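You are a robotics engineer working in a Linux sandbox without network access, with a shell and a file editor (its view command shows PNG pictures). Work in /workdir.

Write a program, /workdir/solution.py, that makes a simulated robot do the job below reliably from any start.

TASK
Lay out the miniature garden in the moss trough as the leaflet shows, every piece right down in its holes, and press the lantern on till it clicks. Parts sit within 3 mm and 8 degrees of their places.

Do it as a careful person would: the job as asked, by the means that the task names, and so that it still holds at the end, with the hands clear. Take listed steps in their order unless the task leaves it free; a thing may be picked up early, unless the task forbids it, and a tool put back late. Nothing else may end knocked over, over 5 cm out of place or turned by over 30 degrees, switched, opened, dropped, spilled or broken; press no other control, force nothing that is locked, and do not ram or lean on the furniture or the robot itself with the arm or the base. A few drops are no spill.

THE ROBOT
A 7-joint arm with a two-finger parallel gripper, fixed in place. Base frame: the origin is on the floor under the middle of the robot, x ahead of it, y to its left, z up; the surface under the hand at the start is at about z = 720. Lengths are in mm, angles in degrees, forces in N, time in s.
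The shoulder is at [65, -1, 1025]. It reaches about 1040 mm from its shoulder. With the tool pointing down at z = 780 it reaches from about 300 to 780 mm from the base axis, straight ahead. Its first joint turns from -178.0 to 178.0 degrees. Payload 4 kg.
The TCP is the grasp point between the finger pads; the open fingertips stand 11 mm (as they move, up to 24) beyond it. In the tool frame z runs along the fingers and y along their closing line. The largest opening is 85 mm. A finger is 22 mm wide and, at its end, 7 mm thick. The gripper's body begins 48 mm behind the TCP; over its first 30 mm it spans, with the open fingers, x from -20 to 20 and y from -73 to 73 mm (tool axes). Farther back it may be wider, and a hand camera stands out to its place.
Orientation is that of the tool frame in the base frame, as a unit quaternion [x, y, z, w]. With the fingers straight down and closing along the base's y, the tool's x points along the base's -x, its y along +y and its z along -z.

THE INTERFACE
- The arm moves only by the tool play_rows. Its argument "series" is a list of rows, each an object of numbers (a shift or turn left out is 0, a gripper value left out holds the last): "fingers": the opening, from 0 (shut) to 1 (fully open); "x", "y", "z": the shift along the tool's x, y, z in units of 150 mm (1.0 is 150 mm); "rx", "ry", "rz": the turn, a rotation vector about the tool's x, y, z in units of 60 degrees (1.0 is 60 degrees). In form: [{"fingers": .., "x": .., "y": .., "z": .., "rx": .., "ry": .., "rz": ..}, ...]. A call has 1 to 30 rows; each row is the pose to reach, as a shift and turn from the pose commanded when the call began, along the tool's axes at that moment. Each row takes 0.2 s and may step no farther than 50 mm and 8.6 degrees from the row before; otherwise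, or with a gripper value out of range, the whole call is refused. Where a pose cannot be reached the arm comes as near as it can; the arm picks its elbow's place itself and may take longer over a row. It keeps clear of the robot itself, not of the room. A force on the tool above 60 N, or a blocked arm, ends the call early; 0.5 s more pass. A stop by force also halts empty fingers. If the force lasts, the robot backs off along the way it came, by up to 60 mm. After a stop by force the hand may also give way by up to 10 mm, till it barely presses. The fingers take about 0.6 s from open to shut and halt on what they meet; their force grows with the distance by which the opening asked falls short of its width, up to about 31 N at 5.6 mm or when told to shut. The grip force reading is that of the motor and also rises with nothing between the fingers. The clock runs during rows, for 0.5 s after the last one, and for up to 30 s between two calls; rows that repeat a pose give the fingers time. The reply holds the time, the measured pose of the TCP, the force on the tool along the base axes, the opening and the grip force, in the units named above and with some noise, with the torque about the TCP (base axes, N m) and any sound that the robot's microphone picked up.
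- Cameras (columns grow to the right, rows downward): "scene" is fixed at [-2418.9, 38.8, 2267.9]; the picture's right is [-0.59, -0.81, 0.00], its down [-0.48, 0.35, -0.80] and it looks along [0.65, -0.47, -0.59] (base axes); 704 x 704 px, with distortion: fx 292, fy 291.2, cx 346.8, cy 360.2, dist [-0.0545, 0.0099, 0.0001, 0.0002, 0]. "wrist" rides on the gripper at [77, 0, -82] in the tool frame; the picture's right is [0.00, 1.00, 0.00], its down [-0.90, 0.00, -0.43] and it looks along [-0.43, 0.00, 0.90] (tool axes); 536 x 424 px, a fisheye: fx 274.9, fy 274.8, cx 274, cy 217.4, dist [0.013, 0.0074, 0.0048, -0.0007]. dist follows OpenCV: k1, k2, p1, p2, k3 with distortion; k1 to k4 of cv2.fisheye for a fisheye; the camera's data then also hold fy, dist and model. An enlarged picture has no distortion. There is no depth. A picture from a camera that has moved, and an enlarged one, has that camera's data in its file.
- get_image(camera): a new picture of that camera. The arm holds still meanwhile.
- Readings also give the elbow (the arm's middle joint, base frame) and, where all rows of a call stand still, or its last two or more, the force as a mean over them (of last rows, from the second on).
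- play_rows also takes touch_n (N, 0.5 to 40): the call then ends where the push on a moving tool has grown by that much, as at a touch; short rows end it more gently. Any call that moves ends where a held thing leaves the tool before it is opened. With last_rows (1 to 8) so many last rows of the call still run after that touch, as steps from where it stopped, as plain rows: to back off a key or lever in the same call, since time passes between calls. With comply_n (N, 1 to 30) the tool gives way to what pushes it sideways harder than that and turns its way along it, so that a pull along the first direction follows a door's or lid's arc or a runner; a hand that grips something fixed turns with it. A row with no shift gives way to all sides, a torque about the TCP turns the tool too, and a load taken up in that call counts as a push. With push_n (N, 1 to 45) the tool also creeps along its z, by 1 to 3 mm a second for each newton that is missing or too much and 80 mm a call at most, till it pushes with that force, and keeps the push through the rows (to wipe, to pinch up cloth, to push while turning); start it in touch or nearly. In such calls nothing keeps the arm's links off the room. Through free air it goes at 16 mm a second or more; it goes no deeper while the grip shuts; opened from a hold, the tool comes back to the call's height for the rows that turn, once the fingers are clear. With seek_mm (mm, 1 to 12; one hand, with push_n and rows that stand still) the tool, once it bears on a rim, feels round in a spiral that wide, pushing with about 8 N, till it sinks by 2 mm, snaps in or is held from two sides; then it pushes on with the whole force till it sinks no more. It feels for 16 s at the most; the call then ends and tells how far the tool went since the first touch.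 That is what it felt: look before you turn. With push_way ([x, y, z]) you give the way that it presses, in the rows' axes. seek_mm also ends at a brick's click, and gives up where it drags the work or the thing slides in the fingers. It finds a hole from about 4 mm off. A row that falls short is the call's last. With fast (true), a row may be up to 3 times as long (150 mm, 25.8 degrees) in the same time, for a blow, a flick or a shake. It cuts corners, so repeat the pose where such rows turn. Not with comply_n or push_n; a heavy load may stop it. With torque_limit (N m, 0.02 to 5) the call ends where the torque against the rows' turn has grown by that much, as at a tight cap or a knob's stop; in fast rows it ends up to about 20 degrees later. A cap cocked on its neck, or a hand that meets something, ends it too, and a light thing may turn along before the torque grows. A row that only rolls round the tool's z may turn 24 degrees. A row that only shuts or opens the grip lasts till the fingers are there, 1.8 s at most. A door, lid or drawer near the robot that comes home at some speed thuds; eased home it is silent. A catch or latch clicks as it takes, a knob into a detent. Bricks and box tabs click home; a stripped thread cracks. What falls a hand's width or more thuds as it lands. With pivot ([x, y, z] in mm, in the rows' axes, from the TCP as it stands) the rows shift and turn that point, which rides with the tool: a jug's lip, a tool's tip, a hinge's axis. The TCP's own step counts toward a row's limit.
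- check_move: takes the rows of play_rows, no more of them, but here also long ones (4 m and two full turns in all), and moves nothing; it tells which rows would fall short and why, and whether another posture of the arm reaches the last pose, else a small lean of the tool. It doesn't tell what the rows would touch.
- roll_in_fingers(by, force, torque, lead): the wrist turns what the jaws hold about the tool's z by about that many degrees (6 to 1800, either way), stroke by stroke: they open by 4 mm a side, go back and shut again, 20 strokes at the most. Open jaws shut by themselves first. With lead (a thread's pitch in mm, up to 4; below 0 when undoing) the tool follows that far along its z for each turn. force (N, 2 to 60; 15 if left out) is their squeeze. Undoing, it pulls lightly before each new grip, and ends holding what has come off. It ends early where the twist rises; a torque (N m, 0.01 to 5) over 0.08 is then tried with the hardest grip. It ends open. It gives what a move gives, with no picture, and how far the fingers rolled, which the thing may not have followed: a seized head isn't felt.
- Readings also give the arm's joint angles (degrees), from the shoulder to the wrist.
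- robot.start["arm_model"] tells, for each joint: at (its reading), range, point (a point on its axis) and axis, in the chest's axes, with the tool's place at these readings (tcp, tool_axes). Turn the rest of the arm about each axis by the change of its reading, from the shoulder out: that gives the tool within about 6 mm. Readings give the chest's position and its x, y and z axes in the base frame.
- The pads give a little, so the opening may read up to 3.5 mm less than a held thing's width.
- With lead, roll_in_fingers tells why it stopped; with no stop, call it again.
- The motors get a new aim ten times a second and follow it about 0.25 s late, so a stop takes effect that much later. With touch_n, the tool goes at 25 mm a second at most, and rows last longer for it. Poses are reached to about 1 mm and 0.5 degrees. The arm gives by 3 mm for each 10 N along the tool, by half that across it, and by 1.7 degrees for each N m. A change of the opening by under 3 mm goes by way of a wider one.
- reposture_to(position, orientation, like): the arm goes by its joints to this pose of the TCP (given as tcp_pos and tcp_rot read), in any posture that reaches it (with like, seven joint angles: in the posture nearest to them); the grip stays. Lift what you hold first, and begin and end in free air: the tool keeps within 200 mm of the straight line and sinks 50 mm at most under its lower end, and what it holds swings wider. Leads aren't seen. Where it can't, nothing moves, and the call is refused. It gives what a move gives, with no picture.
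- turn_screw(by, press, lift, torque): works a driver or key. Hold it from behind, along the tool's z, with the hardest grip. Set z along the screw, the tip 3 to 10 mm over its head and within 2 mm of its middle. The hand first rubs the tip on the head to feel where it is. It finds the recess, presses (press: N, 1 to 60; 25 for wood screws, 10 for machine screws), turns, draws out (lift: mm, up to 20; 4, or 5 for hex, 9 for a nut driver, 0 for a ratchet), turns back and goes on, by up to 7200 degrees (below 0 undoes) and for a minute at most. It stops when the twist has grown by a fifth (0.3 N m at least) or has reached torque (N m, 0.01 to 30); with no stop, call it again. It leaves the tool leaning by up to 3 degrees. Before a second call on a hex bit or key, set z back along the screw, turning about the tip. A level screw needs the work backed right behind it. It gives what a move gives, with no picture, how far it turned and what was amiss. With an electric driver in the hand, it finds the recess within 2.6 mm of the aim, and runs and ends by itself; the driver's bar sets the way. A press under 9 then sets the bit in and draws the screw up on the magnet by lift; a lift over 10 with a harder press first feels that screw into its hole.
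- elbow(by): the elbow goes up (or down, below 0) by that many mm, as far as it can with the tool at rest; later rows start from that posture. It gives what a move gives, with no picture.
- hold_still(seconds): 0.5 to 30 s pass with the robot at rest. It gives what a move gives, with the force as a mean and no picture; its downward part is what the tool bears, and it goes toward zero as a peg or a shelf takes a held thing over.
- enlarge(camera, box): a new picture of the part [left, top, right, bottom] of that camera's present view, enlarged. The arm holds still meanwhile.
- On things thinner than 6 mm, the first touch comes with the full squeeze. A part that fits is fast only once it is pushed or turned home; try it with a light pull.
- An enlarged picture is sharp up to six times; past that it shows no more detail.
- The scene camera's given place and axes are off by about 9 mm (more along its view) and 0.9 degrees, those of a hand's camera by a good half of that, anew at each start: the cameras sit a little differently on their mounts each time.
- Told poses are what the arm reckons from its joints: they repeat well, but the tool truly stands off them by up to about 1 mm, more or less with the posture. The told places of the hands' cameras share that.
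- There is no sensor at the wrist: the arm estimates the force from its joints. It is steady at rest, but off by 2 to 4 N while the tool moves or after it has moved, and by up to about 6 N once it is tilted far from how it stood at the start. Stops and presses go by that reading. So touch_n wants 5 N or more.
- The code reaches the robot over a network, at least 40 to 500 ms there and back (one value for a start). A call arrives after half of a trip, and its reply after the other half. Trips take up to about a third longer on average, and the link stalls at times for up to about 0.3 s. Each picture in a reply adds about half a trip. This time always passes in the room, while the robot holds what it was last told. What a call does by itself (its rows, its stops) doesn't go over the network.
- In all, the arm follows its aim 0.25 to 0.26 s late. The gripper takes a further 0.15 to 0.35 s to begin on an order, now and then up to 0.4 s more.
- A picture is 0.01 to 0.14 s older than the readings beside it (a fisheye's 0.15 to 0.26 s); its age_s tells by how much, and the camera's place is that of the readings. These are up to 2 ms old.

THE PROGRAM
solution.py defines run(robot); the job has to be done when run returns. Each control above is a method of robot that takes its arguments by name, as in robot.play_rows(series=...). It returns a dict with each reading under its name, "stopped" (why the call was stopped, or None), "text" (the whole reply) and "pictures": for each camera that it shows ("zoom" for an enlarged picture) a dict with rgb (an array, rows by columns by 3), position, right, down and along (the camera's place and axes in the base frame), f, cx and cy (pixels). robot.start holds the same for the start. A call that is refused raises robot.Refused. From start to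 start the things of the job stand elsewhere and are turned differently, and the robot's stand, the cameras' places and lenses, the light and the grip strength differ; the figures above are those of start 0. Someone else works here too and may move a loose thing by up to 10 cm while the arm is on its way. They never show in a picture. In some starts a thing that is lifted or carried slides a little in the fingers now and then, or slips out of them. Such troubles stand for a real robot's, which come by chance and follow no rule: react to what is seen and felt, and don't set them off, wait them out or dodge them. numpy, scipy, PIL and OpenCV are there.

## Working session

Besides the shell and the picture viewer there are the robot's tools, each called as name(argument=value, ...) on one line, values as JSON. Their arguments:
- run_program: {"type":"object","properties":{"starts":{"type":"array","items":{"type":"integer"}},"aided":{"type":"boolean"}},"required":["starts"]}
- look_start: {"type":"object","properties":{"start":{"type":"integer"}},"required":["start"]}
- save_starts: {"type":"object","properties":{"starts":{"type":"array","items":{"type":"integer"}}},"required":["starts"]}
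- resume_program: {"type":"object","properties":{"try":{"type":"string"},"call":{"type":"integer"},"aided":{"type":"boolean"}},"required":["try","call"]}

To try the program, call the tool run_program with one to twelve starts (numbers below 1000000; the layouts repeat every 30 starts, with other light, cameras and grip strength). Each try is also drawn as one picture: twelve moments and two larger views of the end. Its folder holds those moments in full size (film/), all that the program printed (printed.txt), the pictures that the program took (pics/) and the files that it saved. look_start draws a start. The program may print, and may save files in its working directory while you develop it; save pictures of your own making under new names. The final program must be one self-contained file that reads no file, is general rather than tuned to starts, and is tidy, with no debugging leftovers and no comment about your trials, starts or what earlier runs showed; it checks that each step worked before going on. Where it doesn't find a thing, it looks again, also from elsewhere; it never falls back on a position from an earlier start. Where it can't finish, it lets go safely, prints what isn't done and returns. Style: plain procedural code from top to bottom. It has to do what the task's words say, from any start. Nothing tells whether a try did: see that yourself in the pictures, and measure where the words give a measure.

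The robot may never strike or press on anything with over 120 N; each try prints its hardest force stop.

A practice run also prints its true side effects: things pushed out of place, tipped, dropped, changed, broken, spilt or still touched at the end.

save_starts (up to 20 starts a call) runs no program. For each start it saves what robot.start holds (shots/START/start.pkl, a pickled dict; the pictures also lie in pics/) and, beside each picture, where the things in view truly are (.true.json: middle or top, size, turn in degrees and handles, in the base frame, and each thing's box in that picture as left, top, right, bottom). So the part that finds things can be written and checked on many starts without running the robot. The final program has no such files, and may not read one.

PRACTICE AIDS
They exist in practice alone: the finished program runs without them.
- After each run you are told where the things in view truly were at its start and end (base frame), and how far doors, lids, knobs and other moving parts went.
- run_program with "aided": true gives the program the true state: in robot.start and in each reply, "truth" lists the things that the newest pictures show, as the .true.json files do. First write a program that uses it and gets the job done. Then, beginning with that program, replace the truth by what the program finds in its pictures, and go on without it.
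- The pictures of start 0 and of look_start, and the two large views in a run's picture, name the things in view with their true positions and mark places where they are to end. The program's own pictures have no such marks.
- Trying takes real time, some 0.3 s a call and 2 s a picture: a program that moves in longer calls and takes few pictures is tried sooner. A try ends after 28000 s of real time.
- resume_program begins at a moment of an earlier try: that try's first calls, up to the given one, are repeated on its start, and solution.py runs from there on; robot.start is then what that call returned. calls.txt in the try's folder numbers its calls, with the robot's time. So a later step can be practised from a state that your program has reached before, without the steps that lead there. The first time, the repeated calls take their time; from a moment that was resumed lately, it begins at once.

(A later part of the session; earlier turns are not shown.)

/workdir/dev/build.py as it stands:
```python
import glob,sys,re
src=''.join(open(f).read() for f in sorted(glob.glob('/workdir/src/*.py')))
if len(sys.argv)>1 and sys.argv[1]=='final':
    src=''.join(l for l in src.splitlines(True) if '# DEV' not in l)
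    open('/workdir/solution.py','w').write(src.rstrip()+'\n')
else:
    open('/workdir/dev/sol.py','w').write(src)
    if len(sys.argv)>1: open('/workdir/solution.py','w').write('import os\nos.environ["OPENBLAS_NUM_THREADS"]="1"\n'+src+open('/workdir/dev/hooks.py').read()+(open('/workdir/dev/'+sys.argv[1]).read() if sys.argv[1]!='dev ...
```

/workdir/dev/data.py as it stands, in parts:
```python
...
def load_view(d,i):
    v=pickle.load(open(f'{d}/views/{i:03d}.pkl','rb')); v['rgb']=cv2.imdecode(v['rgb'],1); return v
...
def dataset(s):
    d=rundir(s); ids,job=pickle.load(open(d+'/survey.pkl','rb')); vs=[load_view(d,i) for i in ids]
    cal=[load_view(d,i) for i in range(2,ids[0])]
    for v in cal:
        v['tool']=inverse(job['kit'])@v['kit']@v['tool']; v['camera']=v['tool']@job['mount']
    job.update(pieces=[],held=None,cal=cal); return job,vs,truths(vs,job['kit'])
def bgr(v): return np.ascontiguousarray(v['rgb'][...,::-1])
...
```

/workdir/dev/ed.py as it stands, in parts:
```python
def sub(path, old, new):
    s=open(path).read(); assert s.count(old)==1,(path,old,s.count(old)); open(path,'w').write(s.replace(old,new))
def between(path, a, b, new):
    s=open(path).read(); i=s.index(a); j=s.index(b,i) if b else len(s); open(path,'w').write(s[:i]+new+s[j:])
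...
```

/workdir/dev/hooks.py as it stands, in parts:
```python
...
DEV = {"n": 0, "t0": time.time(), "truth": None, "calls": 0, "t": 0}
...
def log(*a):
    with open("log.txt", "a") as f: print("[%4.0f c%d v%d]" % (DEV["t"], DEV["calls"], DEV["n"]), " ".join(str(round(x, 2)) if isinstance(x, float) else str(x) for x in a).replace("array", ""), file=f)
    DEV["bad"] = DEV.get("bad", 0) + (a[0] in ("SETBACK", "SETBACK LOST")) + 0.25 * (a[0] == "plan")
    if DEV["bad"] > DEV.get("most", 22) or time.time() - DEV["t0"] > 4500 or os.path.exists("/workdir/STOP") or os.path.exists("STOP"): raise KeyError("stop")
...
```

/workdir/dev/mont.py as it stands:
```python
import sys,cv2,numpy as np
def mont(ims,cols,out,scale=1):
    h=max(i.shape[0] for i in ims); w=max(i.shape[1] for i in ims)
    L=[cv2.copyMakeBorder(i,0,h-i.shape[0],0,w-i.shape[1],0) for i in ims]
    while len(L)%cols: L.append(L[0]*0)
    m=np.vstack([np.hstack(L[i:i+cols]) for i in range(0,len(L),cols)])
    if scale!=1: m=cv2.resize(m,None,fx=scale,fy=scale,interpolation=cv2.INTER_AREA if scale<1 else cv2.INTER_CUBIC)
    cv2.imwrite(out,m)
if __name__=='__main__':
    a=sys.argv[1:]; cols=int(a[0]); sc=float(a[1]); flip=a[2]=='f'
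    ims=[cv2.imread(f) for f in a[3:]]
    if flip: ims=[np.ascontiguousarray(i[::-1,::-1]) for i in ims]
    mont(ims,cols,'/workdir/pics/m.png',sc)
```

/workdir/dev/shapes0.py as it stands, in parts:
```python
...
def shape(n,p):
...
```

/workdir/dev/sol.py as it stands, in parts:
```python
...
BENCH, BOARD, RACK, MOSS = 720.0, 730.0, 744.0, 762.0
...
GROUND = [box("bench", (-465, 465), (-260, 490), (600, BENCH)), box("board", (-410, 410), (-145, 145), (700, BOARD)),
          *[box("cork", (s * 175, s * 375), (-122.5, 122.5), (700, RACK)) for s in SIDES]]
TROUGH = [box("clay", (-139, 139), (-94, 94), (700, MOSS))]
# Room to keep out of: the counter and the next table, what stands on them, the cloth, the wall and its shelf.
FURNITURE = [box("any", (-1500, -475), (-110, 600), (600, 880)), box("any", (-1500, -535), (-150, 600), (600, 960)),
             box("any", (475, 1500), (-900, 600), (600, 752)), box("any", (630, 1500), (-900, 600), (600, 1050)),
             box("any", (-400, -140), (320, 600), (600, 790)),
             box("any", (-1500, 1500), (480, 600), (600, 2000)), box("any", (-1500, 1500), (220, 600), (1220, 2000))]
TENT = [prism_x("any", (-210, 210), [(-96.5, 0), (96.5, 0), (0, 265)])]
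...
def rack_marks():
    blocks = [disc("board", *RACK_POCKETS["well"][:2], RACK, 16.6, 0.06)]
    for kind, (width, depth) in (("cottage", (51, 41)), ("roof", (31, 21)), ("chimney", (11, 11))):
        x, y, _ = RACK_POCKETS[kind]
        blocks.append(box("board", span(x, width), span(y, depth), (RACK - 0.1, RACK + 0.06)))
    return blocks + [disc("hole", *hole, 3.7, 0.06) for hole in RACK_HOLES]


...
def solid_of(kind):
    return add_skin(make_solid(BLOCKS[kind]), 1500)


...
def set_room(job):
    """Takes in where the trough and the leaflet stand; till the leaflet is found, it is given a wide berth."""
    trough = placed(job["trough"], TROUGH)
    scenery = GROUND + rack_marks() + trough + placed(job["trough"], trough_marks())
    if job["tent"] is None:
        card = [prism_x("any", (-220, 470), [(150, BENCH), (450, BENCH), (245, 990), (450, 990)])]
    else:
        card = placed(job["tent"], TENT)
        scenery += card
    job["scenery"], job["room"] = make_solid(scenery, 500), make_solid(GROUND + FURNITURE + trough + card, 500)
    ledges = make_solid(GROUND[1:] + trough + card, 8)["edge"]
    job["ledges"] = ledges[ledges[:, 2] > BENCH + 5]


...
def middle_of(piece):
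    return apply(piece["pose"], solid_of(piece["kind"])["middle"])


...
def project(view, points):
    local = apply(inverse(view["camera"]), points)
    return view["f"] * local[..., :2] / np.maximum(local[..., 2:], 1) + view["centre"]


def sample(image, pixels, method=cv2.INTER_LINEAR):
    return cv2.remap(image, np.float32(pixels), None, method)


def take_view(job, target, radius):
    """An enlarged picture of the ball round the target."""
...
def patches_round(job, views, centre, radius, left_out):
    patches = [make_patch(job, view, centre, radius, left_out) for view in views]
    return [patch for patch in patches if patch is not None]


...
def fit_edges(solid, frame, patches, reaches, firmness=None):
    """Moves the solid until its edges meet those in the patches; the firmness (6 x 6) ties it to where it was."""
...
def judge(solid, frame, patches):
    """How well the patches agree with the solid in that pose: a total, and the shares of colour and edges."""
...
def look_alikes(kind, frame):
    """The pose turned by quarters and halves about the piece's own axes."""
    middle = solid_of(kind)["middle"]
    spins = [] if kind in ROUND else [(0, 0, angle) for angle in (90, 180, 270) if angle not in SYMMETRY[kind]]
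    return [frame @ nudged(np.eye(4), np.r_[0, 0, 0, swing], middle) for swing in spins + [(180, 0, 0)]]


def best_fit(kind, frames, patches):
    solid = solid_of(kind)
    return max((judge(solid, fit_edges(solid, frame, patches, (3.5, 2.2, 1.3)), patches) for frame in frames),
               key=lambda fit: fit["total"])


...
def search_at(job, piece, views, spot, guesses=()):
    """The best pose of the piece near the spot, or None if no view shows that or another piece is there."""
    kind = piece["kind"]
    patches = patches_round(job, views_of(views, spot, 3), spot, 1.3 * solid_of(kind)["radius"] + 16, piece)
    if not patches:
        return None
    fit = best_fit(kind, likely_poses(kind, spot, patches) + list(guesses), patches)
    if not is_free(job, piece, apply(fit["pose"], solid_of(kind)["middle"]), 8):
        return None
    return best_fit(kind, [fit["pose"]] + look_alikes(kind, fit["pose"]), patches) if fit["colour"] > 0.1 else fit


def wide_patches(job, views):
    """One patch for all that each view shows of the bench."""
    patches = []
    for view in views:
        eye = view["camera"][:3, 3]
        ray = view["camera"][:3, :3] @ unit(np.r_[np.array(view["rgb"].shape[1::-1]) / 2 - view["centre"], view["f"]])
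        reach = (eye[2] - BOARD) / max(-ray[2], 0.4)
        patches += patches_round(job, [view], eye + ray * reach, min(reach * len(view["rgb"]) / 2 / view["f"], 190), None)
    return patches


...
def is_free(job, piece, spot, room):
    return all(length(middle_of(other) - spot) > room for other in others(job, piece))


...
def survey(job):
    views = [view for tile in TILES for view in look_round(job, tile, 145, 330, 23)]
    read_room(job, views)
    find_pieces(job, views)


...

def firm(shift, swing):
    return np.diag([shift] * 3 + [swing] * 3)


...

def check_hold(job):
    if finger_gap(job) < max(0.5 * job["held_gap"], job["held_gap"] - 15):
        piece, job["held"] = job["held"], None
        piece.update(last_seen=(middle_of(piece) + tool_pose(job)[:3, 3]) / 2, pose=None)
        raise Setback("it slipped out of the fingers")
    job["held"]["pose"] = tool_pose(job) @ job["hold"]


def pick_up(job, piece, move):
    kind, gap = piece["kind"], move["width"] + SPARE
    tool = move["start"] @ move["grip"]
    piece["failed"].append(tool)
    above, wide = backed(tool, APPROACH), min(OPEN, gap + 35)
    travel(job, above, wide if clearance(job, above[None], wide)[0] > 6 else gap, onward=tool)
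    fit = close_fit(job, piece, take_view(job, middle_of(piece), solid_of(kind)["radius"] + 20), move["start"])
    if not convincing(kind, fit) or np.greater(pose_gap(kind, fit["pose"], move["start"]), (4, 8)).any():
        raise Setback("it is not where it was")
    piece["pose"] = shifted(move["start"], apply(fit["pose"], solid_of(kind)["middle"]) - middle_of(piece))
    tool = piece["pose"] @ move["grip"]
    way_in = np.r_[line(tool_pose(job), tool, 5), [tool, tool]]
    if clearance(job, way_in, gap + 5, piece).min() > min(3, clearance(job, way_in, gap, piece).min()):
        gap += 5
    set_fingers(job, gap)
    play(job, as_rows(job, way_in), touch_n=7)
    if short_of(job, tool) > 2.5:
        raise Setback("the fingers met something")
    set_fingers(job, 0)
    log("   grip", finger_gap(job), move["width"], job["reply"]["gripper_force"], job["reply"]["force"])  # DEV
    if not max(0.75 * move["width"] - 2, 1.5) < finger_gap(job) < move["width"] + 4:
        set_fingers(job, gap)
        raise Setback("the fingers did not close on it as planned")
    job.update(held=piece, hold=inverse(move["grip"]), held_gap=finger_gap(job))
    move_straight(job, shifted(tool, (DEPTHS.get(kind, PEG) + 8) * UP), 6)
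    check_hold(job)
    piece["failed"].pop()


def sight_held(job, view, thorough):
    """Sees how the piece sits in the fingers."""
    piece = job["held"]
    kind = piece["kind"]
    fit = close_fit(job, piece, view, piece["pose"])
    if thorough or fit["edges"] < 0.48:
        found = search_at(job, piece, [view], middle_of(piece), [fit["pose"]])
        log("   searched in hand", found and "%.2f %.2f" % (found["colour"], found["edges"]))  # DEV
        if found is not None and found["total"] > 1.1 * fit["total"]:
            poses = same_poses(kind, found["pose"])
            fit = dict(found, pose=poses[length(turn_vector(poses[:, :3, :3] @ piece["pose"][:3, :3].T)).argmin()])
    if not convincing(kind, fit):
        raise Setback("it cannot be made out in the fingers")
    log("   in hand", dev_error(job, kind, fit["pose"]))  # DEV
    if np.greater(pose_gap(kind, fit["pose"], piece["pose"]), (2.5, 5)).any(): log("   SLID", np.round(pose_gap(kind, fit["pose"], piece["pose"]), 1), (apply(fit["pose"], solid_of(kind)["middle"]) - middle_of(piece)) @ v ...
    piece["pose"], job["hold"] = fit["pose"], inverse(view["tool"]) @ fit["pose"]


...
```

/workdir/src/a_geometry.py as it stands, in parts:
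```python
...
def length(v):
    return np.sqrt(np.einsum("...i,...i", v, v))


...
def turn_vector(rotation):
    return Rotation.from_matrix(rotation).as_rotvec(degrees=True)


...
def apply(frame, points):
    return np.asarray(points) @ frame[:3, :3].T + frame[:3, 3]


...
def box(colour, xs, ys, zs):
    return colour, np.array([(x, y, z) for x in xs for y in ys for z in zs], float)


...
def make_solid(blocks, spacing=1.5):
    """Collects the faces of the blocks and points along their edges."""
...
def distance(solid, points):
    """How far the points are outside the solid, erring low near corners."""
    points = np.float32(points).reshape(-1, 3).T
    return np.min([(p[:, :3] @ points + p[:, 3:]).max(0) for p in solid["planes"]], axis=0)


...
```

```bash
cd /workdir; cat dev/ih2.py; echo ----; cat dev/ih.py | head -60; cat dev/ed.py
```

```text
from ih import *
def v3(c,f,m=(0,.015,.03,.08)): return new(c,f,m)
def v4(c,f,m=(0,.015,.03,.1)):
    R=(6,4,2.5,1.5,1,.7,.7)
    a=J(c,f,((2.5,1.5,1,.7),firm(4,.3))); b=J(c,f,(R,F(c,.03,2,.03,2,2,2)))
    fits=[a,b,J(c,b['pose'],(R[1:],F(c,.05,4,.05,1,.01,1))),J(c,b['pose'],(R,firm(.1,.02)))]
    return fits[np.argmax([x['edges']-k for x,k in zip(fits,m)])]
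def v5(c,f,m=(0,.025,.035,.1)):
    R=(6,4,2.5,1.5,1,.7,.7); fits=[]
    for rr,w in ((R[2:],firm(4,.3)),(R,F(c,.03,2,.03,2,2,2)),(R,F(c,.05,4,.05,1,.01,1)),(R,firm(.1,.02))):
        fits.append(J(c,f,(rr,w))); best=fits[np.argmax([x['edges']-k for x,k in zip(fits,m)])]
        if len(fits)>1: f=best['pose']
    return best
C=[c for c in cases() if not c['mk']]
for name in sys.argv[1:]:
    for pert in (0,1):
        E=[]; r=np.random.default_rng(1)
        for c in C:
            s=solid_of(c['kind']); R=c['tool'][:3,:3]; f=nudged(c['pose'],pert*np.r_[R@[r.uniform(-4,4),0,r.uniform(-6,2)],R[:,1]*r.uniform(-8,8)*(r.random()<.5)],c['tool'][:3,3]+15*R[:,2])
            g=globals()[name](c,f)['pose']; e=apply(g,s['middle'])-c['t']['c']; ec=e@c['patches'][0]['camera'][:3,:3]; E.append((length(e[:2]),length(ec[:2]),abs(ec[2]),abs(angle_between(g[:3,2],UP)-c['t']['tilt']),ec[2]))
        E=np.array(E); K=np.array([c['kind'] for c in C]); print(name,pert,E.mean(0),(E[:,:4]>[2,2,2.5,4]).sum(0),[E[i].round(1) for i,c in enumerate(C) if c['n']=='014_start8 36'],flush=True)
        if pert and name=='v4':
            for k in set(K): print('   ',k,(K==k).sum(),E[K==k].mean(0))
----
from data import *
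import re
def cases():
    if os.path.exists('ih.pkl'): return pickle.load(open('ih.pkl','rb'))
    out=[]
    for d in sorted(glob.glob('../runs/01[34]_*')):
        job=pickle.load(open(sorted(glob.glob(d+'/marks/*'))[0],'rb')); first=False
        for l in open(d+'/log.txt'):
            if '] plan' in l: mk='MAKESHIFT' in l
            if ' grip ' in l and 'room' not in l: first=True
            if 'in hand at' in l and first:
                first=False; i=int(re.search(r' v(\d+)\]',l)[1]); v=load_view(d,i); p=v['held']; job['pieces']=v['pieces']; s=solid_of(p['kind'])
                T=[t for t in truths([v],v['kit']) if t['kind']==p['kind'] and length(t['c']-middle_of(p))<20]
                if T: out.append(dict(n=d[8:]+' %d'%i,kind=p['kind'],pose=p['pose'],tool=v['tool'],t=T[0],mk=mk,patches=patches_round(job,[v],middle_of(p),s['radius']+18,p)))
    pickle.dump(out,open('ih.pkl','wb')); return out
def F(c,*w): R=np.kron(np.eye(2),c['tool'][:3,:3]); return R@np.diag(w)@R.T
def J(c,f,*st):
    s=solid_of(c['kind'])
    for r,w in st: f=fit_edges(s,f,c['patches'],r,w)
    return judge(s,f,c['patches'])
def old(c,f):
    l=J(c,f,((6,4,2.5,1.5,1),firm(.1,.02))); t=J(c,f,((2.5,1.5,1,.7),firm(4,.3))); return t if t['edges']>l['edges']-.04 else l
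def new(c,f,m=(0,.03,.04,.08)):
    fits=[J(c,f,((2.5,1.5,1,.7),firm(4,.3))),J(c,f,((6,4,2.5,1.5,1,.7),F(c,.1,4,.1,1,1,1))),J(c,f,((6,4,2.5,1.5,1,.7),F(c,.1,4,.1,1,.02,1))),J(c,f,((6,4,2.5,1.5,1),firm(.1,.02)))]
    return fits[np.argmax([x['edges']-k for x,k in zip(fits,m)])]
def new2(c,f,m=(0,.03,.04,.08)):
    fits=[J(c,f,((2.5,1.5,1,.7),F(c,4,4,4,1,.3,1))),J(c,f,((6,4,2.5,1.5,1,.7),F(c,.2,20,.2,3,3,3))),J(c,f,((6,4,2.5,1.5,1,.7),F(c,.2,20,.2,3,.03,3))),J(c,f,((6,4,2.5,1.5,1),firm(.1,.02)))]
    return fits[np.argmax([x['edges']-k for x,k in zip(fits,m)])]
if __name__=='__main__':
  C=[c for c in cases() if not c['mk']]; print(len(C))
  for name in sys.argv[1:]:
    for pert in (0,1):
        E=[]; r=np.random.default_rng(1)
        for c in C:
            s=solid_of(c['kind']); R=c['tool'][:3,:3]; f=nudged(c['pose'],pert*np.r_[R@[r.uniform(-4,4),0,r.uniform(-6,2)],R[:,1]*r.uniform(-8,8)*(r.random()<.5)],c['tool'][:3,3]+15*R[:,2])
            g=globals()[name](c,f)['pose']; e=apply(g,s['middle'])-c['t']['c']; E.append((length(e[:2]),abs(e[2]),abs(angle_between(g[:3,2],UP)-c['t']['tilt'])))
        E=np.array(E); print(name,pert,E.mean(0),np.percentile(E,90,axis=0),(E>[2,2.5,4]).sum(0),[(c['n'][2:].replace('start',''),c['kind'],*e.round(1).tolist()) for c,e in zip(C,E) if e[0]>2.3 or e[2]>5][:9 if not pert else 0],flush=True)
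def sub(path, old, new):
    s=open(path).read(); assert s.count(old)==1,(path,old,s.count(old)); open(path,'w').write(s.replace(old,new))
def between(path, a, b, new):
    s=open(path).read(); i=s.index(a); j=s.index(b,i) if b else len(s); open(path,'w').write(s[:i]+new+s[j:])
A,B,C,D,E,F,G,H=['/workdir/src/'+n+'.py' for n in 'a_geometry b_kit c_motion d_camera e_fitting f_search g_planning h_work'.split()]
```

```bash
cd /workdir; dev/R 014_start8 440 560
```

```text
[ 735 c441 v117] spot bridge [-202. 3. 746.] 325 151 -0.64 0.53
[ 735 c441 v117] spot bridge [218. 81. 755.] 320 135 -0.31 0.58
[ 735 c441 v117] spot bridge [134. -3. 764.] 198 559 -0.57 0.37
[ 735 c441 v117] spot bridge [-16. 87. 764.] 512 505 -0.46 0.41
[ 750 c451 v120] inspect bridge False -0.57 0.62 at [219. 81. 725.] tilt 54 err [-135.1 240. -13.5] true tilt 0
[ 764 c461 v123] spot bridge [-172. 21. 746.] 104 795 -0.5 0.35
[ 764 c461 v123] spot bridge [218. 81. 755.] 320 135 -0.31 0.58
[ 764 c461 v123] spot bridge [-148. 27. 791.] 115 1685 -0.19 0.36
[ 764 c461 v123] spot bridge [-172. 75. 746.] 388 161 -0.25 0.56
[ 778 c470 v126] inspect bridge True -0.33 0.55 at [-180. 80. 722.] tilt 57 err [-533.9 239.5 -16.8] true tilt 0
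[ 778 c470 v126] SETBACK bridge there is no room to grip it
[ 778 c471 v126] untangle False True [34.3 40.4 11.4 89.0 -27.5 28.9 -107.6] [[ 7. 78. -0. 18. -37. 99. 22.]]
[ 799 c481 v129] inspect bridge True -0.41 0.60 at [-171. 78. 717.] tilt 30 err [-524.6 237.4 -21.3] true tilt 0
[ 799 c481 v129] SETBACK bridge there is no room to grip it
[ 820 c494 v133] inspect bridge False -0.33 0.59 at [-184. 73. 723.] tilt 64 err [-538.1 231.7 -15.1] true tilt 0
[ 830 c503 v136] spot bridge [-208. 261. 809.] 303 295 -0.02 0.51
[ 830 c503 v136] spot bridge [-238. 321. 755.] 508 391 -0.01 0.57
[ 830 c503 v136] spot bridge [-100. -87. 764.] 347 214 -0.56 0.53
[ 830 c503 v136] spot bridge [-160. -63. 782.] 88 453 -0.54 0.41
[ 840 c512 v139] inspect bridge False 0.04 0.26 at [-240. 352. 741.] tilt 161 err [-594. 511.1 2.8] true tilt 0
[ 850 c521 v142] spot bridge [-208. 261. 809.] 94 370 -0.12 0.33
[ 850 c521 v142] spot bridge [-238. 321. 755.] 455 468 -0.02 0.54
[ 850 c521 v142] spot bridge [-160. 309. 809.] 566 130 -0.25 0.71
[ 850 c521 v142] spot bridge [-238. 93. 746.] 269 219 -0.66 0.45
[ 863 c531 v145] inspect bridge False -0.20 0.33 at [-146. 321. 845.] tilt 79 err [-499.2 479.9 107. ] true tilt 0
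[ 872 c540 v148] spot bridge [-316. 309. 791.] 932 2135 0.02 0.37
[ 872 c540 v148] spot bridge [-280. 327. 755.] 1035 998 0.07 0.42
[ 872 c540 v148] spot bridge [-274. 279. 800.] 326 2015 -0.0 0.33
[ 872 c540 v148] spot bridge [-334. 327. 746.] 1323 2290 0.01 0.43
[ 884 c549 v151] spot bridge [-316. 309. 791.] 932 2135 0.02 0.37
[ 884 c549 v151] spot bridge [-280. 327. 755.] 1035 998 0.07 0.42
[ 884 c549 v151] spot bridge [-274. 279. 800.] 326 2015 -0.0 0.33
[ 884 c549 v151] spot bridge [-334. 327. 746.] 1323 2290 0.01 0.43
[ 896 c558 v154] spot bridge [-172. 69. 746.] 30 51 -0.84 0.42
[ 896 c558 v154] spot bridge [-142. 39. 800.] 332 602 -0.44 0.43
[ 896 c558 v154] spot bridge [-142. -27. 791.] -668 2981 -0.3 0.27
[ 896 c558 v154] spot bridge [-130. -81. 764.] 424 407 -0.61 0.45
```

```bash
cd /workdir; grep -n "bridge" runs/014_start8/log.txt | cut -c1-170 | sed 's/[(),]//g; s/  */ /g' | awk 'NR<=22 || NR>=58' | head -90; grep -A18 "start 8\b\|^8 " survey.txt | head -30
```

```text
22:[ 117 c97 v31] spot bridge [-286. 297. 791.] 471 783 0.06 0.37
23:[ 117 c97 v31] spot bridge [-262. 327. 755.] 676 576 0.02 0.49
24:[ 117 c97 v31] spot bridge [-328. 273. 809.] 470 248 -0.06 0.57
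25:[ 117 c97 v31] spot bridge [-316. 327. 755.] 786 278 -0.03 0.61
180:[ 656 c376 v96] inspect bridge False 0.06 0.26 at [-305. 359. 737.] tilt 162 err [-658.8 518.4 -1.8] true tilt 0
181:[ 665 c385 v99] spot bridge [-256. 327. 809.] 369 3568 0.08 0.26
182:[ 665 c385 v99] spot bridge [-280. 327. 764.] 565 4724 0.08 0.27
183:[ 665 c385 v99] spot bridge [-310. 327. 809.] 115 3558 0.07 0.23
184:[ 665 c385 v99] spot bridge [-226. 327. 764.] 360 3242 0.09 0.26
185:[ 675 c394 v102] spot bridge [-256. 327. 809.] 369 3568 0.08 0.26
186:[ 675 c394 v102] spot bridge [-280. 327. 764.] 565 4724 0.08 0.27
187:[ 675 c394 v102] spot bridge [-310. 327. 809.] 115 3558 0.07 0.23
188:[ 675 c394 v102] spot bridge [-334. 327. 764.] 574 3661 0.06 0.29
189:[ 686 c403 v105] spot bridge [-310. 327. 773.] 759 1094 -0.01 0.47
190:[ 686 c403 v105] spot bridge [-322. 291. 809.] 847 606 0.08 0.53
191:[ 686 c403 v105] spot bridge [-262. 327. 746.] 691 838 0.02 0.48
192:[ 686 c403 v105] spot bridge [-274. 291. 791.] 375 931 0.05 0.34
193:[ 696 c412 v108] inspect bridge False 0.05 0.18 at [-292. 327. 807.] tilt 152 err [-645.9 485.9 68.9] true tilt 0
196:[ 709 c422 v111] spot bridge [-172. 81. 737.] 136 490 -0.45 0.36
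197:[ 709 c422 v111] spot bridge [-208. -3. 755.] 397 225 -0.54 0.61
198:[ 709 c422 v111] spot bridge [-202. 81. 791.] -9 3 -0.65 0.08
199:[ 709 c422 v111] spot bridge [-148. 81. 800.] 115 328 -0.72 0.41
246:[ 896 c558 v154] spot bridge [-142. -27. 791.] -668 2981 -0.3 0.27
247:[ 896 c558 v154] spot bridge [-130. -81. 764.] 424 407 -0.61 0.45
250:[ 911 c568 v157] spot bridge [224. 81. 746.] 304 241 -0.23 0.5
251:[ 911 c568 v157] spot bridge [134. -21. 764.] 362 500 -0.56 0.42
252:[ 911 c568 v157] spot bridge [-10. 87. 764.] 402 593 -0.47 0.39
253:[ 911 c568 v157] spot bridge [128. 87. 764.] 617 481 -0.56 0.49
254:[ 924 c577 v160] spot bridge [ 374. -153. 728.] 2367 1358 0.48 0.73
255:[ 924 c577 v160] spot bridge [ 320. -147. 773.] 2431 1109 0.49 0.72
256:[ 924 c577 v160] spot bridge [ 278. -147. 809.] 844 1279 -0.12 0.46
257:[ 924 c577 v160] spot bridge [224. 87. 755.] 298 226 -0.34 0.49
258:[ 944 c587 v163] inspect bridge True 0.55 0.71 at [ 354. -159. 738.] tilt 1 err [ 0.1 0.2 -0.5] true tilt 0
259:[ 944 c587 v163] plan bridge tilt 1 total 1.9 pick 0.6 own 0.5 leave 0.8 stop 0.0 w 24 lean 1 -> 0 final short 0
269:[ 988 c615 v170] inspect bridge True 0.23 0.77 at [ 24. -8. 768.] tilt 1 err [-0.3 0.5 -0.6] true tilt 0
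270:[ 988 c615 v170] PLACED bridge [-0.2 0.2 0.2] 0.81
445:[1616 c992 v262] FINAL bridge True 0.23 0.77 [-0.1 0.4 0.3] 0.5
```

```bash
cd /workdir; head -c 1500 survey.txt; echo; cat dev/data.py; cat dev/sv.py; sed -n 1,32p runs/014_start8/log.txt | cut -c1-150
```

```text
===== 0 [145.8, 436.0, 1074.2] [0.0, 1.0, 0.0, 0.0] [81.0, 18.3, 3.3, 79.1, -1.1, 82.6, 102.3] scene [-2418.9    38.8  2267.9]
   arched bridge {'centre': [532.0, 73.0, 743.0], 'size': [56.0, 24.0, 35.0], 'yaw': 44.0, 'tilt': 14, 'foot_top_z': [719.0, 767.0]}
   brick chimney {'centre': [249.0, 447.0, 751.0], 'size': [10.0, 10.0, 42.0], 'yaw': -45.0, 'tilt': 0, 'foot_top_z': [730.0, 772.0]}
   garden seat {'centre': [217.0, 376.0, 734.0], 'size': [40.0, 16.0, 38.0], 'yaw': -94.0, 'tilt': 98, 'foot_top_z': [718.0, 749.0]}
   kitchen scale tare button {'centre': [49.0, 777.0, 899.0], 'handles': [[49.0, 777.0, 901.0]], 'moves': 'slides', 'axis': [0.0, 0.0, -1.0], 'now': -0.0, 'shut_open': [0.0, 2.0]}
   model cottage {'centre': [121.0, 623.0, 753.0], 'size': [50.0, 40.0, 54.0], 'yaw': 177.0, 'tilt': 13, 'foot_top_z': [720.0, 787.0]}
   model fir tree {'centre': [142.0, 465.0, 763.0], 'size': [36.0, 36.0, 86.0], 'yaw': 55.0, 'tilt': 0, 'foot_top_z': [720.0, 806.0]}
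   model lamp post {'centre': [216.0, 672.0, 760.0], 'size': [16.0, 16.0, 60.0], 'yaw': -161.0, 'tilt': 0, 'foot_top_z': [730.0, 789.0]}
   post lantern {'centre': [152.0, 565.0, 758.0], 'size': [19.0, 19.0, 28.0], 'yaw': 50.0, 'tilt': 0, 'foot_top_z': [744.0, 772.0]}
   spotted toadstool {'centre': [320.0, 239.0, 742.0], 'size': [25.0, 25.0, 44.0], 'yaw': 104.0, 'tilt': 0, 'foot_top_z': [720.0, 765.0]}
   spotted toadstool {'centre': [444.0, 110.0, 742.0], 'size': [25.0, 25.0, 44.0], 'yaw': -172.0, 'tilt': 0, 'foot_to
import os; os.environ["OPENBLAS_NUM_THREADS"]="1"
import sys,pickle,glob,time; sys.path.insert(0,'/workdir/dev')
import sol; from sol import *
from mont import mont
np.set_printoptions(suppress=True,linewidth=200,precision=2)
sol.log=lambda *a:None
NAMES={'model cottage':'cottage','thatched roof':'roof','brick chimney':'chimney','post lantern':'lantern','model lamp post':'post','model fir tree':'fir','spotted toadstool':'toadstool','stone well':'well','well canopy':'canopy','arched bridge':'bridge','garden seat':'seat','picket fence':'fence','miniature garden leaflet':'tent'}
def load_view(d,i):
    v=pickle.load(open(f'{d}/views/{i:03d}.pkl','rb')); v['rgb']=cv2.imdecode(v['rgb'],1); return v
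def truths(vs,kit):
    out={}
    yaw=turn_vector(kit[:3,:3])[2]
    for v in vs:
        for t in v['truth'] or []:
            if t['name'] in NAMES:
                c=apply(inverse(kit),t['centre']); k=NAMES[t['name']]
                if not any(o['kind']==k and length(o['c']-c)<6 for o in out.values()): out[len(out)]=dict(kind=k,c=c,yaw=wrapped(t['yaw']-yaw),tilt=t.get('tilt',0),z=t.get('foot_top_z'))
    return list(out.values())
def rundir(s): return sorted(d for d in glob.glob(f'/workdir/runs/*_start{s}') if os.path.exists(d+'/survey.pkl'))[-1]
def dataset(s):
    d=rundir(s); ids,job=pickle.load(open(d+'/survey.pkl','rb')); vs=[load_view(d,i) for i in ids]
    cal=[load_view(d,i) for i in range(2,ids[0])]
    for v in cal:
        v['tool']=inverse(job['kit'])@v['kit']@v['tool']; v['camera']=v['tool']@job['mount']
    job.update(pieces=[],held=None,cal=cal); return job,vs,truths(vs,job['kit'])
def bgr(v): return np.ascontiguousarray(v['rgb'][...,::-1])
def overlay(im,v,solid,T,col=(0,255,0),r=14):
    idx,_=visible_edges(solid,apply(inverse(T),v['camera'][:3,3]))
    for u in project(v,apply(T,solid['edge'][idx])):
        if abs(u).max()<5000: cv2.circle(im,tuple((u*16).astype(int)),r,col,-1,16,4)
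    return im
from data import *
d='../runs/'+sys.argv[1]; ims=[]
for i in map(int,sys.argv[3:]):
    v=load_view(d,i); k=sys.argv[2]; p=v['held'] or [p for p in v['pieces'] if p['kind']==k and not p['done']][0]
    job=pickle.load(open(sorted(glob.glob(d+'/marks/*'))[0],'rb')); job['pieces']=v['pieces']
    im=bgr(v); overlay(im,v,solid_of(k),p['pose']); f=close_fit(job,p,v,p['pose']); overlay(im,v,solid_of(k),f['pose'],(255,0,255)); ims.append(im); print(i,f['colour'],f['edges'],f['area'],pose_gap(k,f['pose'],p['pose']))
mont(ims,min(len(ims),3),'/tmp/a.png')
[  34 c22 v7] calibrated 6 [ 1.9 -2.4 10.   0.2 -0.1 -0.3 -0.9  2.7 -0.5  0.1] 0.2 [577.2 175.1  -0.5] [  0.    0.  -89.8]
[  34 c22 v7] elbow 29.54 [-21.9, 35.8, -49.4, 80.1, 16.9, 68.7, 80.0]
[  36 c23 v7]   now [-7.5, 29.3, -22.2, 80.7, -1.0, 67.0, 94.1]
[  49 c35 v11] elbow 30.07 [-26.1, 39.9, -43.2, 89.9, -8.2, 64.2, 79.0]
[  51 c36 v11]   now [-10.3, 33.7, -15.6, 90.6, -25.8, 68.8, 94.6]
[  71 c54 v17] elbow 44.97 [-29.7, 47.8, 54.3, 76.8, -50.1, 104.6, 125.4]
[  73 c55 v17]   now [-45.8, 40.3, 20.6, 76.0, -33.7, 92.3, 111.8]
[ 117 c97 v31] tent (([ 68. , 306.5, 720. ]), 0.0) [ 0. -0.]
[ 117 c97 v31]   spot cottage [-430.  -63.  746.] (12945, 11122, 0.66, 0.7)
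[ 117 c97 v31]   spot roof [-214. -159.  737.] (11931, 9196, 0.91, 0.7)
[ 117 c97 v31]   spot fir [-412.   33.  755.] (4123, 3351, 0.76, 0.71)
[ 117 c97 v31]   spot seat [-268.  183.  728.] (5195, 2975, 0.77, 0.72)
[ 117 c97 v31]   spot canopy [374. 159. 773.] (8402, 6448, 0.85, 0.69)
[ 117 c97 v31]   spot well [ 284. -165.  737.] (4427, 3349, 0.81, 0.73)
[ 117 c97 v31]   spot toadstool [ 212. -141.  764.] (1894, 1500, 0.71, 0.72)
[ 117 c97 v31]   spot toadstool [392. -57. 764.] (1867, 1466, 0.7, 0.73)
[ 117 c97 v31]   spot lantern [-334.  -69.  764.] (2018, 1024, 0.59, 0.83)
[ 117 c97 v31]   spot post [-334. -171.  746.] (1764, 1084, 0.47, 0.78)
[ 117 c97 v31]   spot post [-322. -177.  800.] (1678, 815, 0.46, 0.78)
[ 117 c97 v31]   spot post [ 326. -153.  728.] (34, 191, -0.01, 0.45)
[ 117 c97 v31]   spot post [-376. -177.  809.] (-698, 1812, -0.34, 0.22)
[ 117 c97 v31]   spot bridge [-286.  297.  791.] (471, 783, 0.06, 0.37)
[ 117 c97 v31]   spot bridge [-262.  327.  755.] (676, 576, 0.02, 0.49)
[ 117 c97 v31]   spot bridge [-328.  273.  809.] (470, 248, -0.06, 0.57)
[ 117 c97 v31]   spot bridge [-316.  327.  755.] (786, 278, -0.03, 0.61)
[ 142 c106 v34] inspect cottage True 0.68 0.70 at [-440.  -61.  752.] tilt 16 err [-0.6 -0.1  0.2] true tilt 16
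[ 142 c106 v34] plan cottage tilt 16 total 7.9 pick 1.0 own 0.5 leave 1.2 stop 5.2 w 51 lean 21 -> 38 [-215.   85.  730.] tilt 0 short 0
[ 151 c109 v35]    close loose 0.79 0.62 tight 0.81 0.59 (([ 0.9, -2.5, -2.3]), ([5.6, 2.1, 3.9])) (([-0.4,  0.1, -0.4]), ([0.6, 2.3, 0.1]))
[ 157 c112 v35]    grip 50.0 50.8 42.0 [-2.3, -2.5, 4.2]
[ 164 c116 v36]    close loose 0.85 0.67 tight 0.88 0.61 (([-0.5,  2.9, -2.3]), ([-5.4, -7.6, -4.2])) (([ 0.4, -0.1,  0.2]), ([ 0.1, -2.4, -0.3]))
[ 164 c116 v36]    in hand at [-212.   83.  796.] tilt 10 err [ 2.9 -3.   1.2] true tilt 0
[ 164 c116 v36]    SLID [ 3.7 10.2] [-0.5  2.9 -2.3] 0.85 0.67
```

```bash
cd /workdir/dev; cat > v1.py <<'E'
from data import *
d='../runs/014_start8'
ims=[bgr(load_view(d,i)) for i in (29,30,97,98,161,162)]
mont(ims,3,'/tmp/a.png')
E
python3 v1.py; cat mont.py; cat > ext.py <<'E'
from data import *
# extents of the true start places in the kit frame, from run dirs with marks
seen={}
for d in sorted(glob.glob('../runs/*')):
    s=int(d.split('start')[1])%30
    if os.path.exists(d+'/survey.pkl') and s not in seen:
        try:
            job,vs,T=dataset(s); seen[s]=T
        except Exception as e: pass
P=np.array([t['c'] for T in seen.values() for t in T if t['kind']!='tent'])
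print(len(seen),P.min(0),P.max(0))
E
python3 ext.py
```

```text
import sys,cv2,numpy as np
def mont(ims,cols,out,scale=1):
    h=max(i.shape[0] for i in ims); w=max(i.shape[1] for i in ims)
    L=[cv2.copyMakeBorder(i,0,h-i.shape[0],0,w-i.shape[1],0) for i in ims]
    while len(L)%cols: L.append(L[0]*0)
    m=np.vstack([np.hstack(L[i:i+cols]) for i in range(0,len(L),cols)])
    if scale!=1: m=cv2.resize(m,None,fx=scale,fy=scale,interpolation=cv2.INTER_AREA if scale<1 else cv2.INTER_CUBIC)
    cv2.imwrite(out,m)
if __name__=='__main__':
    a=sys.argv[1:]; cols=int(a[0]); sc=float(a[1]); flip=a[2]=='f'
    ims=[cv2.imread(f) for f in a[3:]]
    if flip: ims=[np.ascontiguousarray(i[::-1,::-1]) for i in ims]
    mont(ims,cols,'/workdir/pics/m.png',sc)
13 [-438.95 -193.61  728.06] [443.91 245.01 775.76]
```

View /tmp/a.png

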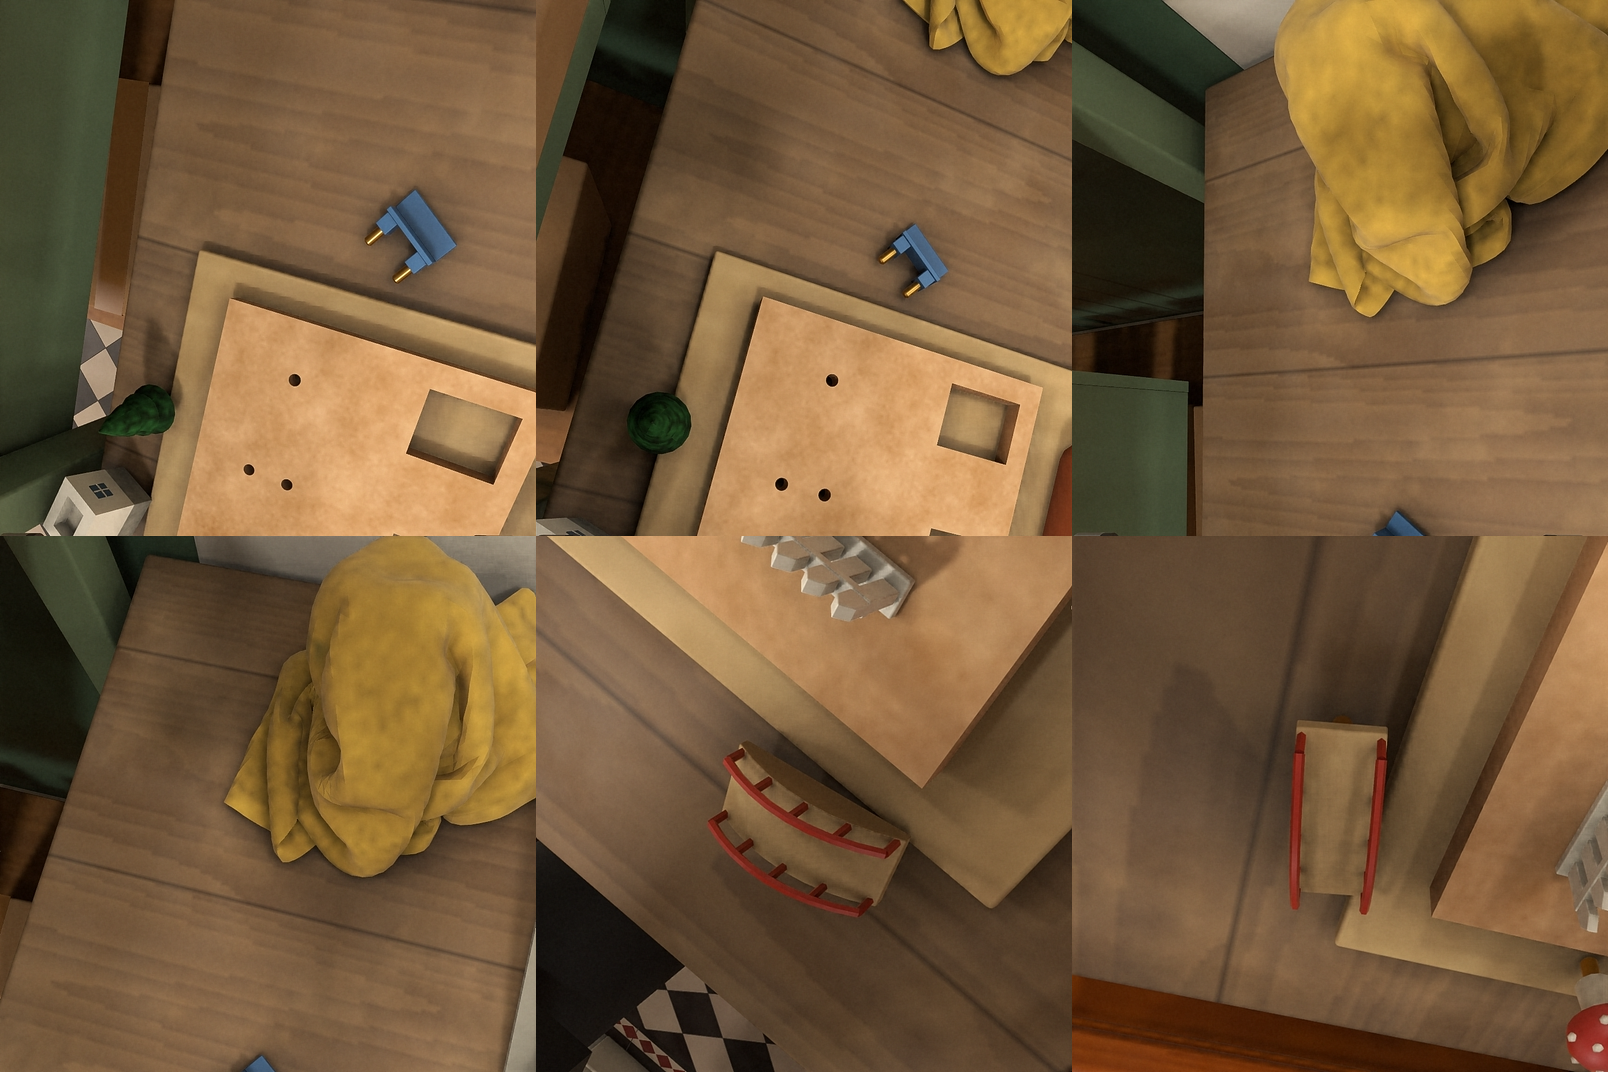

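```bash
cd /workdir/dev; cat > st.py <<'E'
import re,glob,numpy as np,collections
I=collections.defaultdict(list);C=collections.defaultdict(list);Fi=collections.defaultdict(list)
for f in glob.glob('../runs/01[0-9]_*/log.txt')+glob.glob('../runs/0[2-9][0-9]_*/log.txt'):
    k=None
    for l in open(f):
        m=re.search(r'inspect (\w+) (\w+) (\S+) (\S+) at .* err \[(.*?)\]',l)
        if m:
            e=np.linalg.norm([float(x) for x in m[5].split()])
            I[m[1],e<6].append((float(m[3]),float(m[4])))
        m=re.search(r'\] plan (\w+)',l)
        if m:k=m[1]
        m=re.search(r'close loose (\S+) (\S+) tight (\S+) (\S+)',l)
        if m and k: C[k].append(max((float(m[2]),float(m[1])),(float(m[4]),float(m[3])))[::-1])
        m=re.search(r'FINAL (\w+) \w+ (\S+) (\S+)',l)
        if m: Fi[m[1]].append((float(m[2]),float(m[3])))
np.set_printoptions(precision=2,suppress=True,linewidth=200)
for k in sorted(C):
    a=np.array(I[k,True]);c=np.array(C[k]);c=c[c[:,1]>.5];f=np.array(Fi[k])
    print(k,'insp',len(a),np.sort(a[:,0])[:3],np.sort(a[:,1])[:3],'close',np.sort(c[:,0])[:4],'final',f.min(0),'false',I[k,False][:12])
E
python3 st.py
```

```text
bridge insp 35 [0.23 0.23 0.23] [0.62 0.63 0.65] close [-0.17 -0.08 -0.08 -0.01] final [0.22 0.65] false [(0.11, 0.25), (-0.74, 0.47), (0.06, 0.26), (0.05, 0.18), (-0.43, 0.42), (-0.57, 0.62), (-0.33, 0.55), (-0.41, 0.6), (-0.33, 0.59), (0.04, 0.26), (-0.2, 0.33), (0.08, 0.24)]
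canopy insp 33 [0.57 0.63 0.63] [0.59 0.6  0.63] close [0.22 0.24 0.43 0.47] final [0.71 0.67] false []
chimney insp 43 [0.65 0.66 0.67] [0.63 0.64 0.65] close [0.42 0.43 0.45 0.45] final [0.64 0.61] false []
cottage insp 44 [0.31 0.63 0.64] [0.52 0.6  0.62] close [0.29 0.33 0.38 0.48] final [0.42 0.66] false []
fence insp 88 [0.62 0.63 0.63] [0.48 0.51 0.51] close [0.35 0.43 0.44 0.45] final [0.8 0.5] false []
fir insp 37 [0.25 0.62 0.63] [0.64 0.64 0.66] close [0.   0.03 0.03 0.08] final [0.64 0.61] false []
lantern insp 34 [0.49 0.5  0.53] [0.65 0.71 0.72] close [0.37 0.42 0.45 0.48] final [0.47 0.69] false []
post insp 28 [0.37 0.4  0.4 ] [0.67 0.7  0.72] close [0.29 0.34 0.37 0.38] final [0.19 0.7 ] false []
roof insp 26 [0.87 0.88 0.89] [0.6  0.61 0.62] close [0.7  0.73 0.74 0.76] final [0.92 0.64] false []
seat insp 45 [0.67 0.7  0.72] [0.62 0.64 0.65] close [-0.08 -0.06 -0.05 -0.02] final [0.76 0.63] false [(0.47, 0.18)]
toadstool insp 69 [0.55 0.55 0.55] [0.62 0.63 0.65] close [-0.14 -0.11  0.02  0.07] final [0.64 0.68] false []
well insp 43 [0.55 0.55 0.56] [0.65 0.67 0.67] close [0.32 0.34 0.34 0.36] final [0.59 0.8 ] false []
```

```bash
cd /workdir/dev; cat > e1.py <<'E'
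from ed import *
between(H,'def firm(','def check_hold','''# Ways in which a piece may be off its expected pose: how firmly it is tied in shift and turn (tool axes), and by
# how much better it has to fit for that to be believed. In the fingers it can slide and swing between the pads.
AS_EXPECTED = ((4, 4, 4, 0.3, 0.3, 0.3), 0)
SLID = ((0.03, 2, 0.03, 2, 2, 2), 0.022)
SWUNG = ((0.05, 4, 0.05, 1, 0.01, 1), 0.035)
ANYHOW = ((0.1, 0.1, 0.1, 0.02, 0.02, 0.02), 0.1)


def close_fit(job, piece, view, frame, ways):
    """The piece's pose in one view. If it is about where expected, what one view cannot tell well is kept."""
    solid, axes, best = solid_of(piece["kind"]), np.kron(np.eye(2), view["tool"][:3, :3]), {"merit": -1}
    patches = patches_round(job, [view], apply(frame, solid["middle"]), solid["radius"] + 18, piece)
    notes, start = [], frame  # DEV
    for way in ways:
        firmness, doubt = way
        reaches = (2.5, 1.5, 1, 0.7) if way is AS_EXPECTED else (6, 4, 2.5, 1.5, 1, 0.7, 0.7)
        fit = judge(solid, fit_edges(solid, frame, patches, reaches, axes @ np.diag(firmness) @ axes.T), patches)
        notes.append("%.2f" % fit["edges"])  # DEV
        if fit["edges"] - doubt > best["merit"]:
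            best = dict(fit, merit=fit["edges"] - doubt)
        if way is SLID:
            frame = fit["pose"]
    log("   close", *notes, "-> %.2f %.2f" % (best["colour"], best["edges"]), (apply(best["pose"], solid["middle"]) - apply(start, solid["middle"])) @ axes[:3, :3], turn_vector(best["pose"][:3, :3] @ start[:3, :3].T) @ axes[:3, :3])  # DEV
    return best


''')
sub(H,'''    fit = close_fit(job, piece, take_view(job, middle_of(piece), solid_of(kind)["radius"] + 20), move["start"])
''','''    view = take_view(job, middle_of(piece), solid_of(kind)["radius"] + 20)
    fit = close_fit(job, piece, view, move["start"], (AS_EXPECTED, ANYHOW))
''')
sub(H,'''    fit = close_fit(job, piece, view, piece["pose"])
''','''    fit = close_fit(job, piece, view, piece["pose"], (AS_EXPECTED, SLID, SWUNG, ANYHOW))
''')
sub(F,'''    """The best pose of the piece near the spot, or None if no view shows that or another piece is there."""
    kind = piece["kind"]''','''    """The best pose of the piece near the spot; None if nothing there is like it, or something else is there."""
    kind = piece["kind"]''')
between(F,'    if not is_free(job, piece, apply(fit["pose"], solid_of(kind)["middle"]), 8):','\n\ndef wide_patches','''    middle = apply(fit["pose"], solid_of(kind)["middle"])
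    if fit["colour"] < 0.05 or distance(job["room"], middle)[0] < -4 or not is_free(job, piece, middle, 8):
        return None
    return best_fit(kind, [fit["pose"]] + look_alikes(kind, fit["pose"]), patches)
''')
sub(B,'''# Room to keep out of: the counter and the next table, what stands on them, the cloth, the wall and its shelf.
''','''CLOTH = [box("any", (-400, -140), (320, 600), (600, 790))]
# Room to keep out of: the counter and the next table, what stands on them, the wall and its shelf.
''')
sub(B,'''             box("any", (-400, -140), (320, 600), (600, 790)),
''','')
sub(C,'scenery = GROUND + rack_marks()','scenery = GROUND + CLOTH + rack_marks()')
sub(C,'''    job["scenery"], job["room"] = make_solid(scenery, 500), make_solid(GROUND + FURNITURE + trough + card, 500)
''','''    job["scenery"] = make_solid(scenery, 500)
    job["room"] = make_solid(GROUND + CLOTH + FURNITURE + trough + card, 500)
''')
E
python3 e1.py; python3 build.py; grep -il cloth ../shots/*/pics/*.true.json | head -3; grep -ih "cloth\|towel\|rag" ../survey.txt | head -5
```

```text
(no output)
```

```bash
cd /workdir/dev; cat > top.py <<'E'
from data import *
ims=[]
for d in sys.argv[1:]:
    d='../runs/'+d
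    xs,ys=np.arange(-520,521,2.),np.arange(520,-300,-2.)
    grid=np.stack(np.broadcast_arrays(xs[None],ys[:,None],BENCH+10),-1); im=np.zeros(grid.shape,np.uint8); best=np.full(grid.shape[:2],1e9)
    for i in range(8,32):
        v=load_view(d,i); px=project(v,grid); ok=((px>2)&(px<np.array(v['rgb'].shape[1::-1])-3)).all(2)
        c=np.where(ok,length((grid-v['camera'][:3,3])[...,:2]),1e9); m=c<best; im[m]=sample(bgr(v),px)[m]; best=np.minimum(best,c)
    cv2.rectangle(im,((520-400)//2,0),((520-140)//2,100),(0,255,0)); cv2.putText(im,d[8:],(5,400),0,.5,(255,255,255))
    ims.append(im)
mont(ims,4,'/tmp/a.png',.9)
E
python3 top.py $(cd ../runs; ls -d 013_* 014_*)
```

```text
(no output)
```

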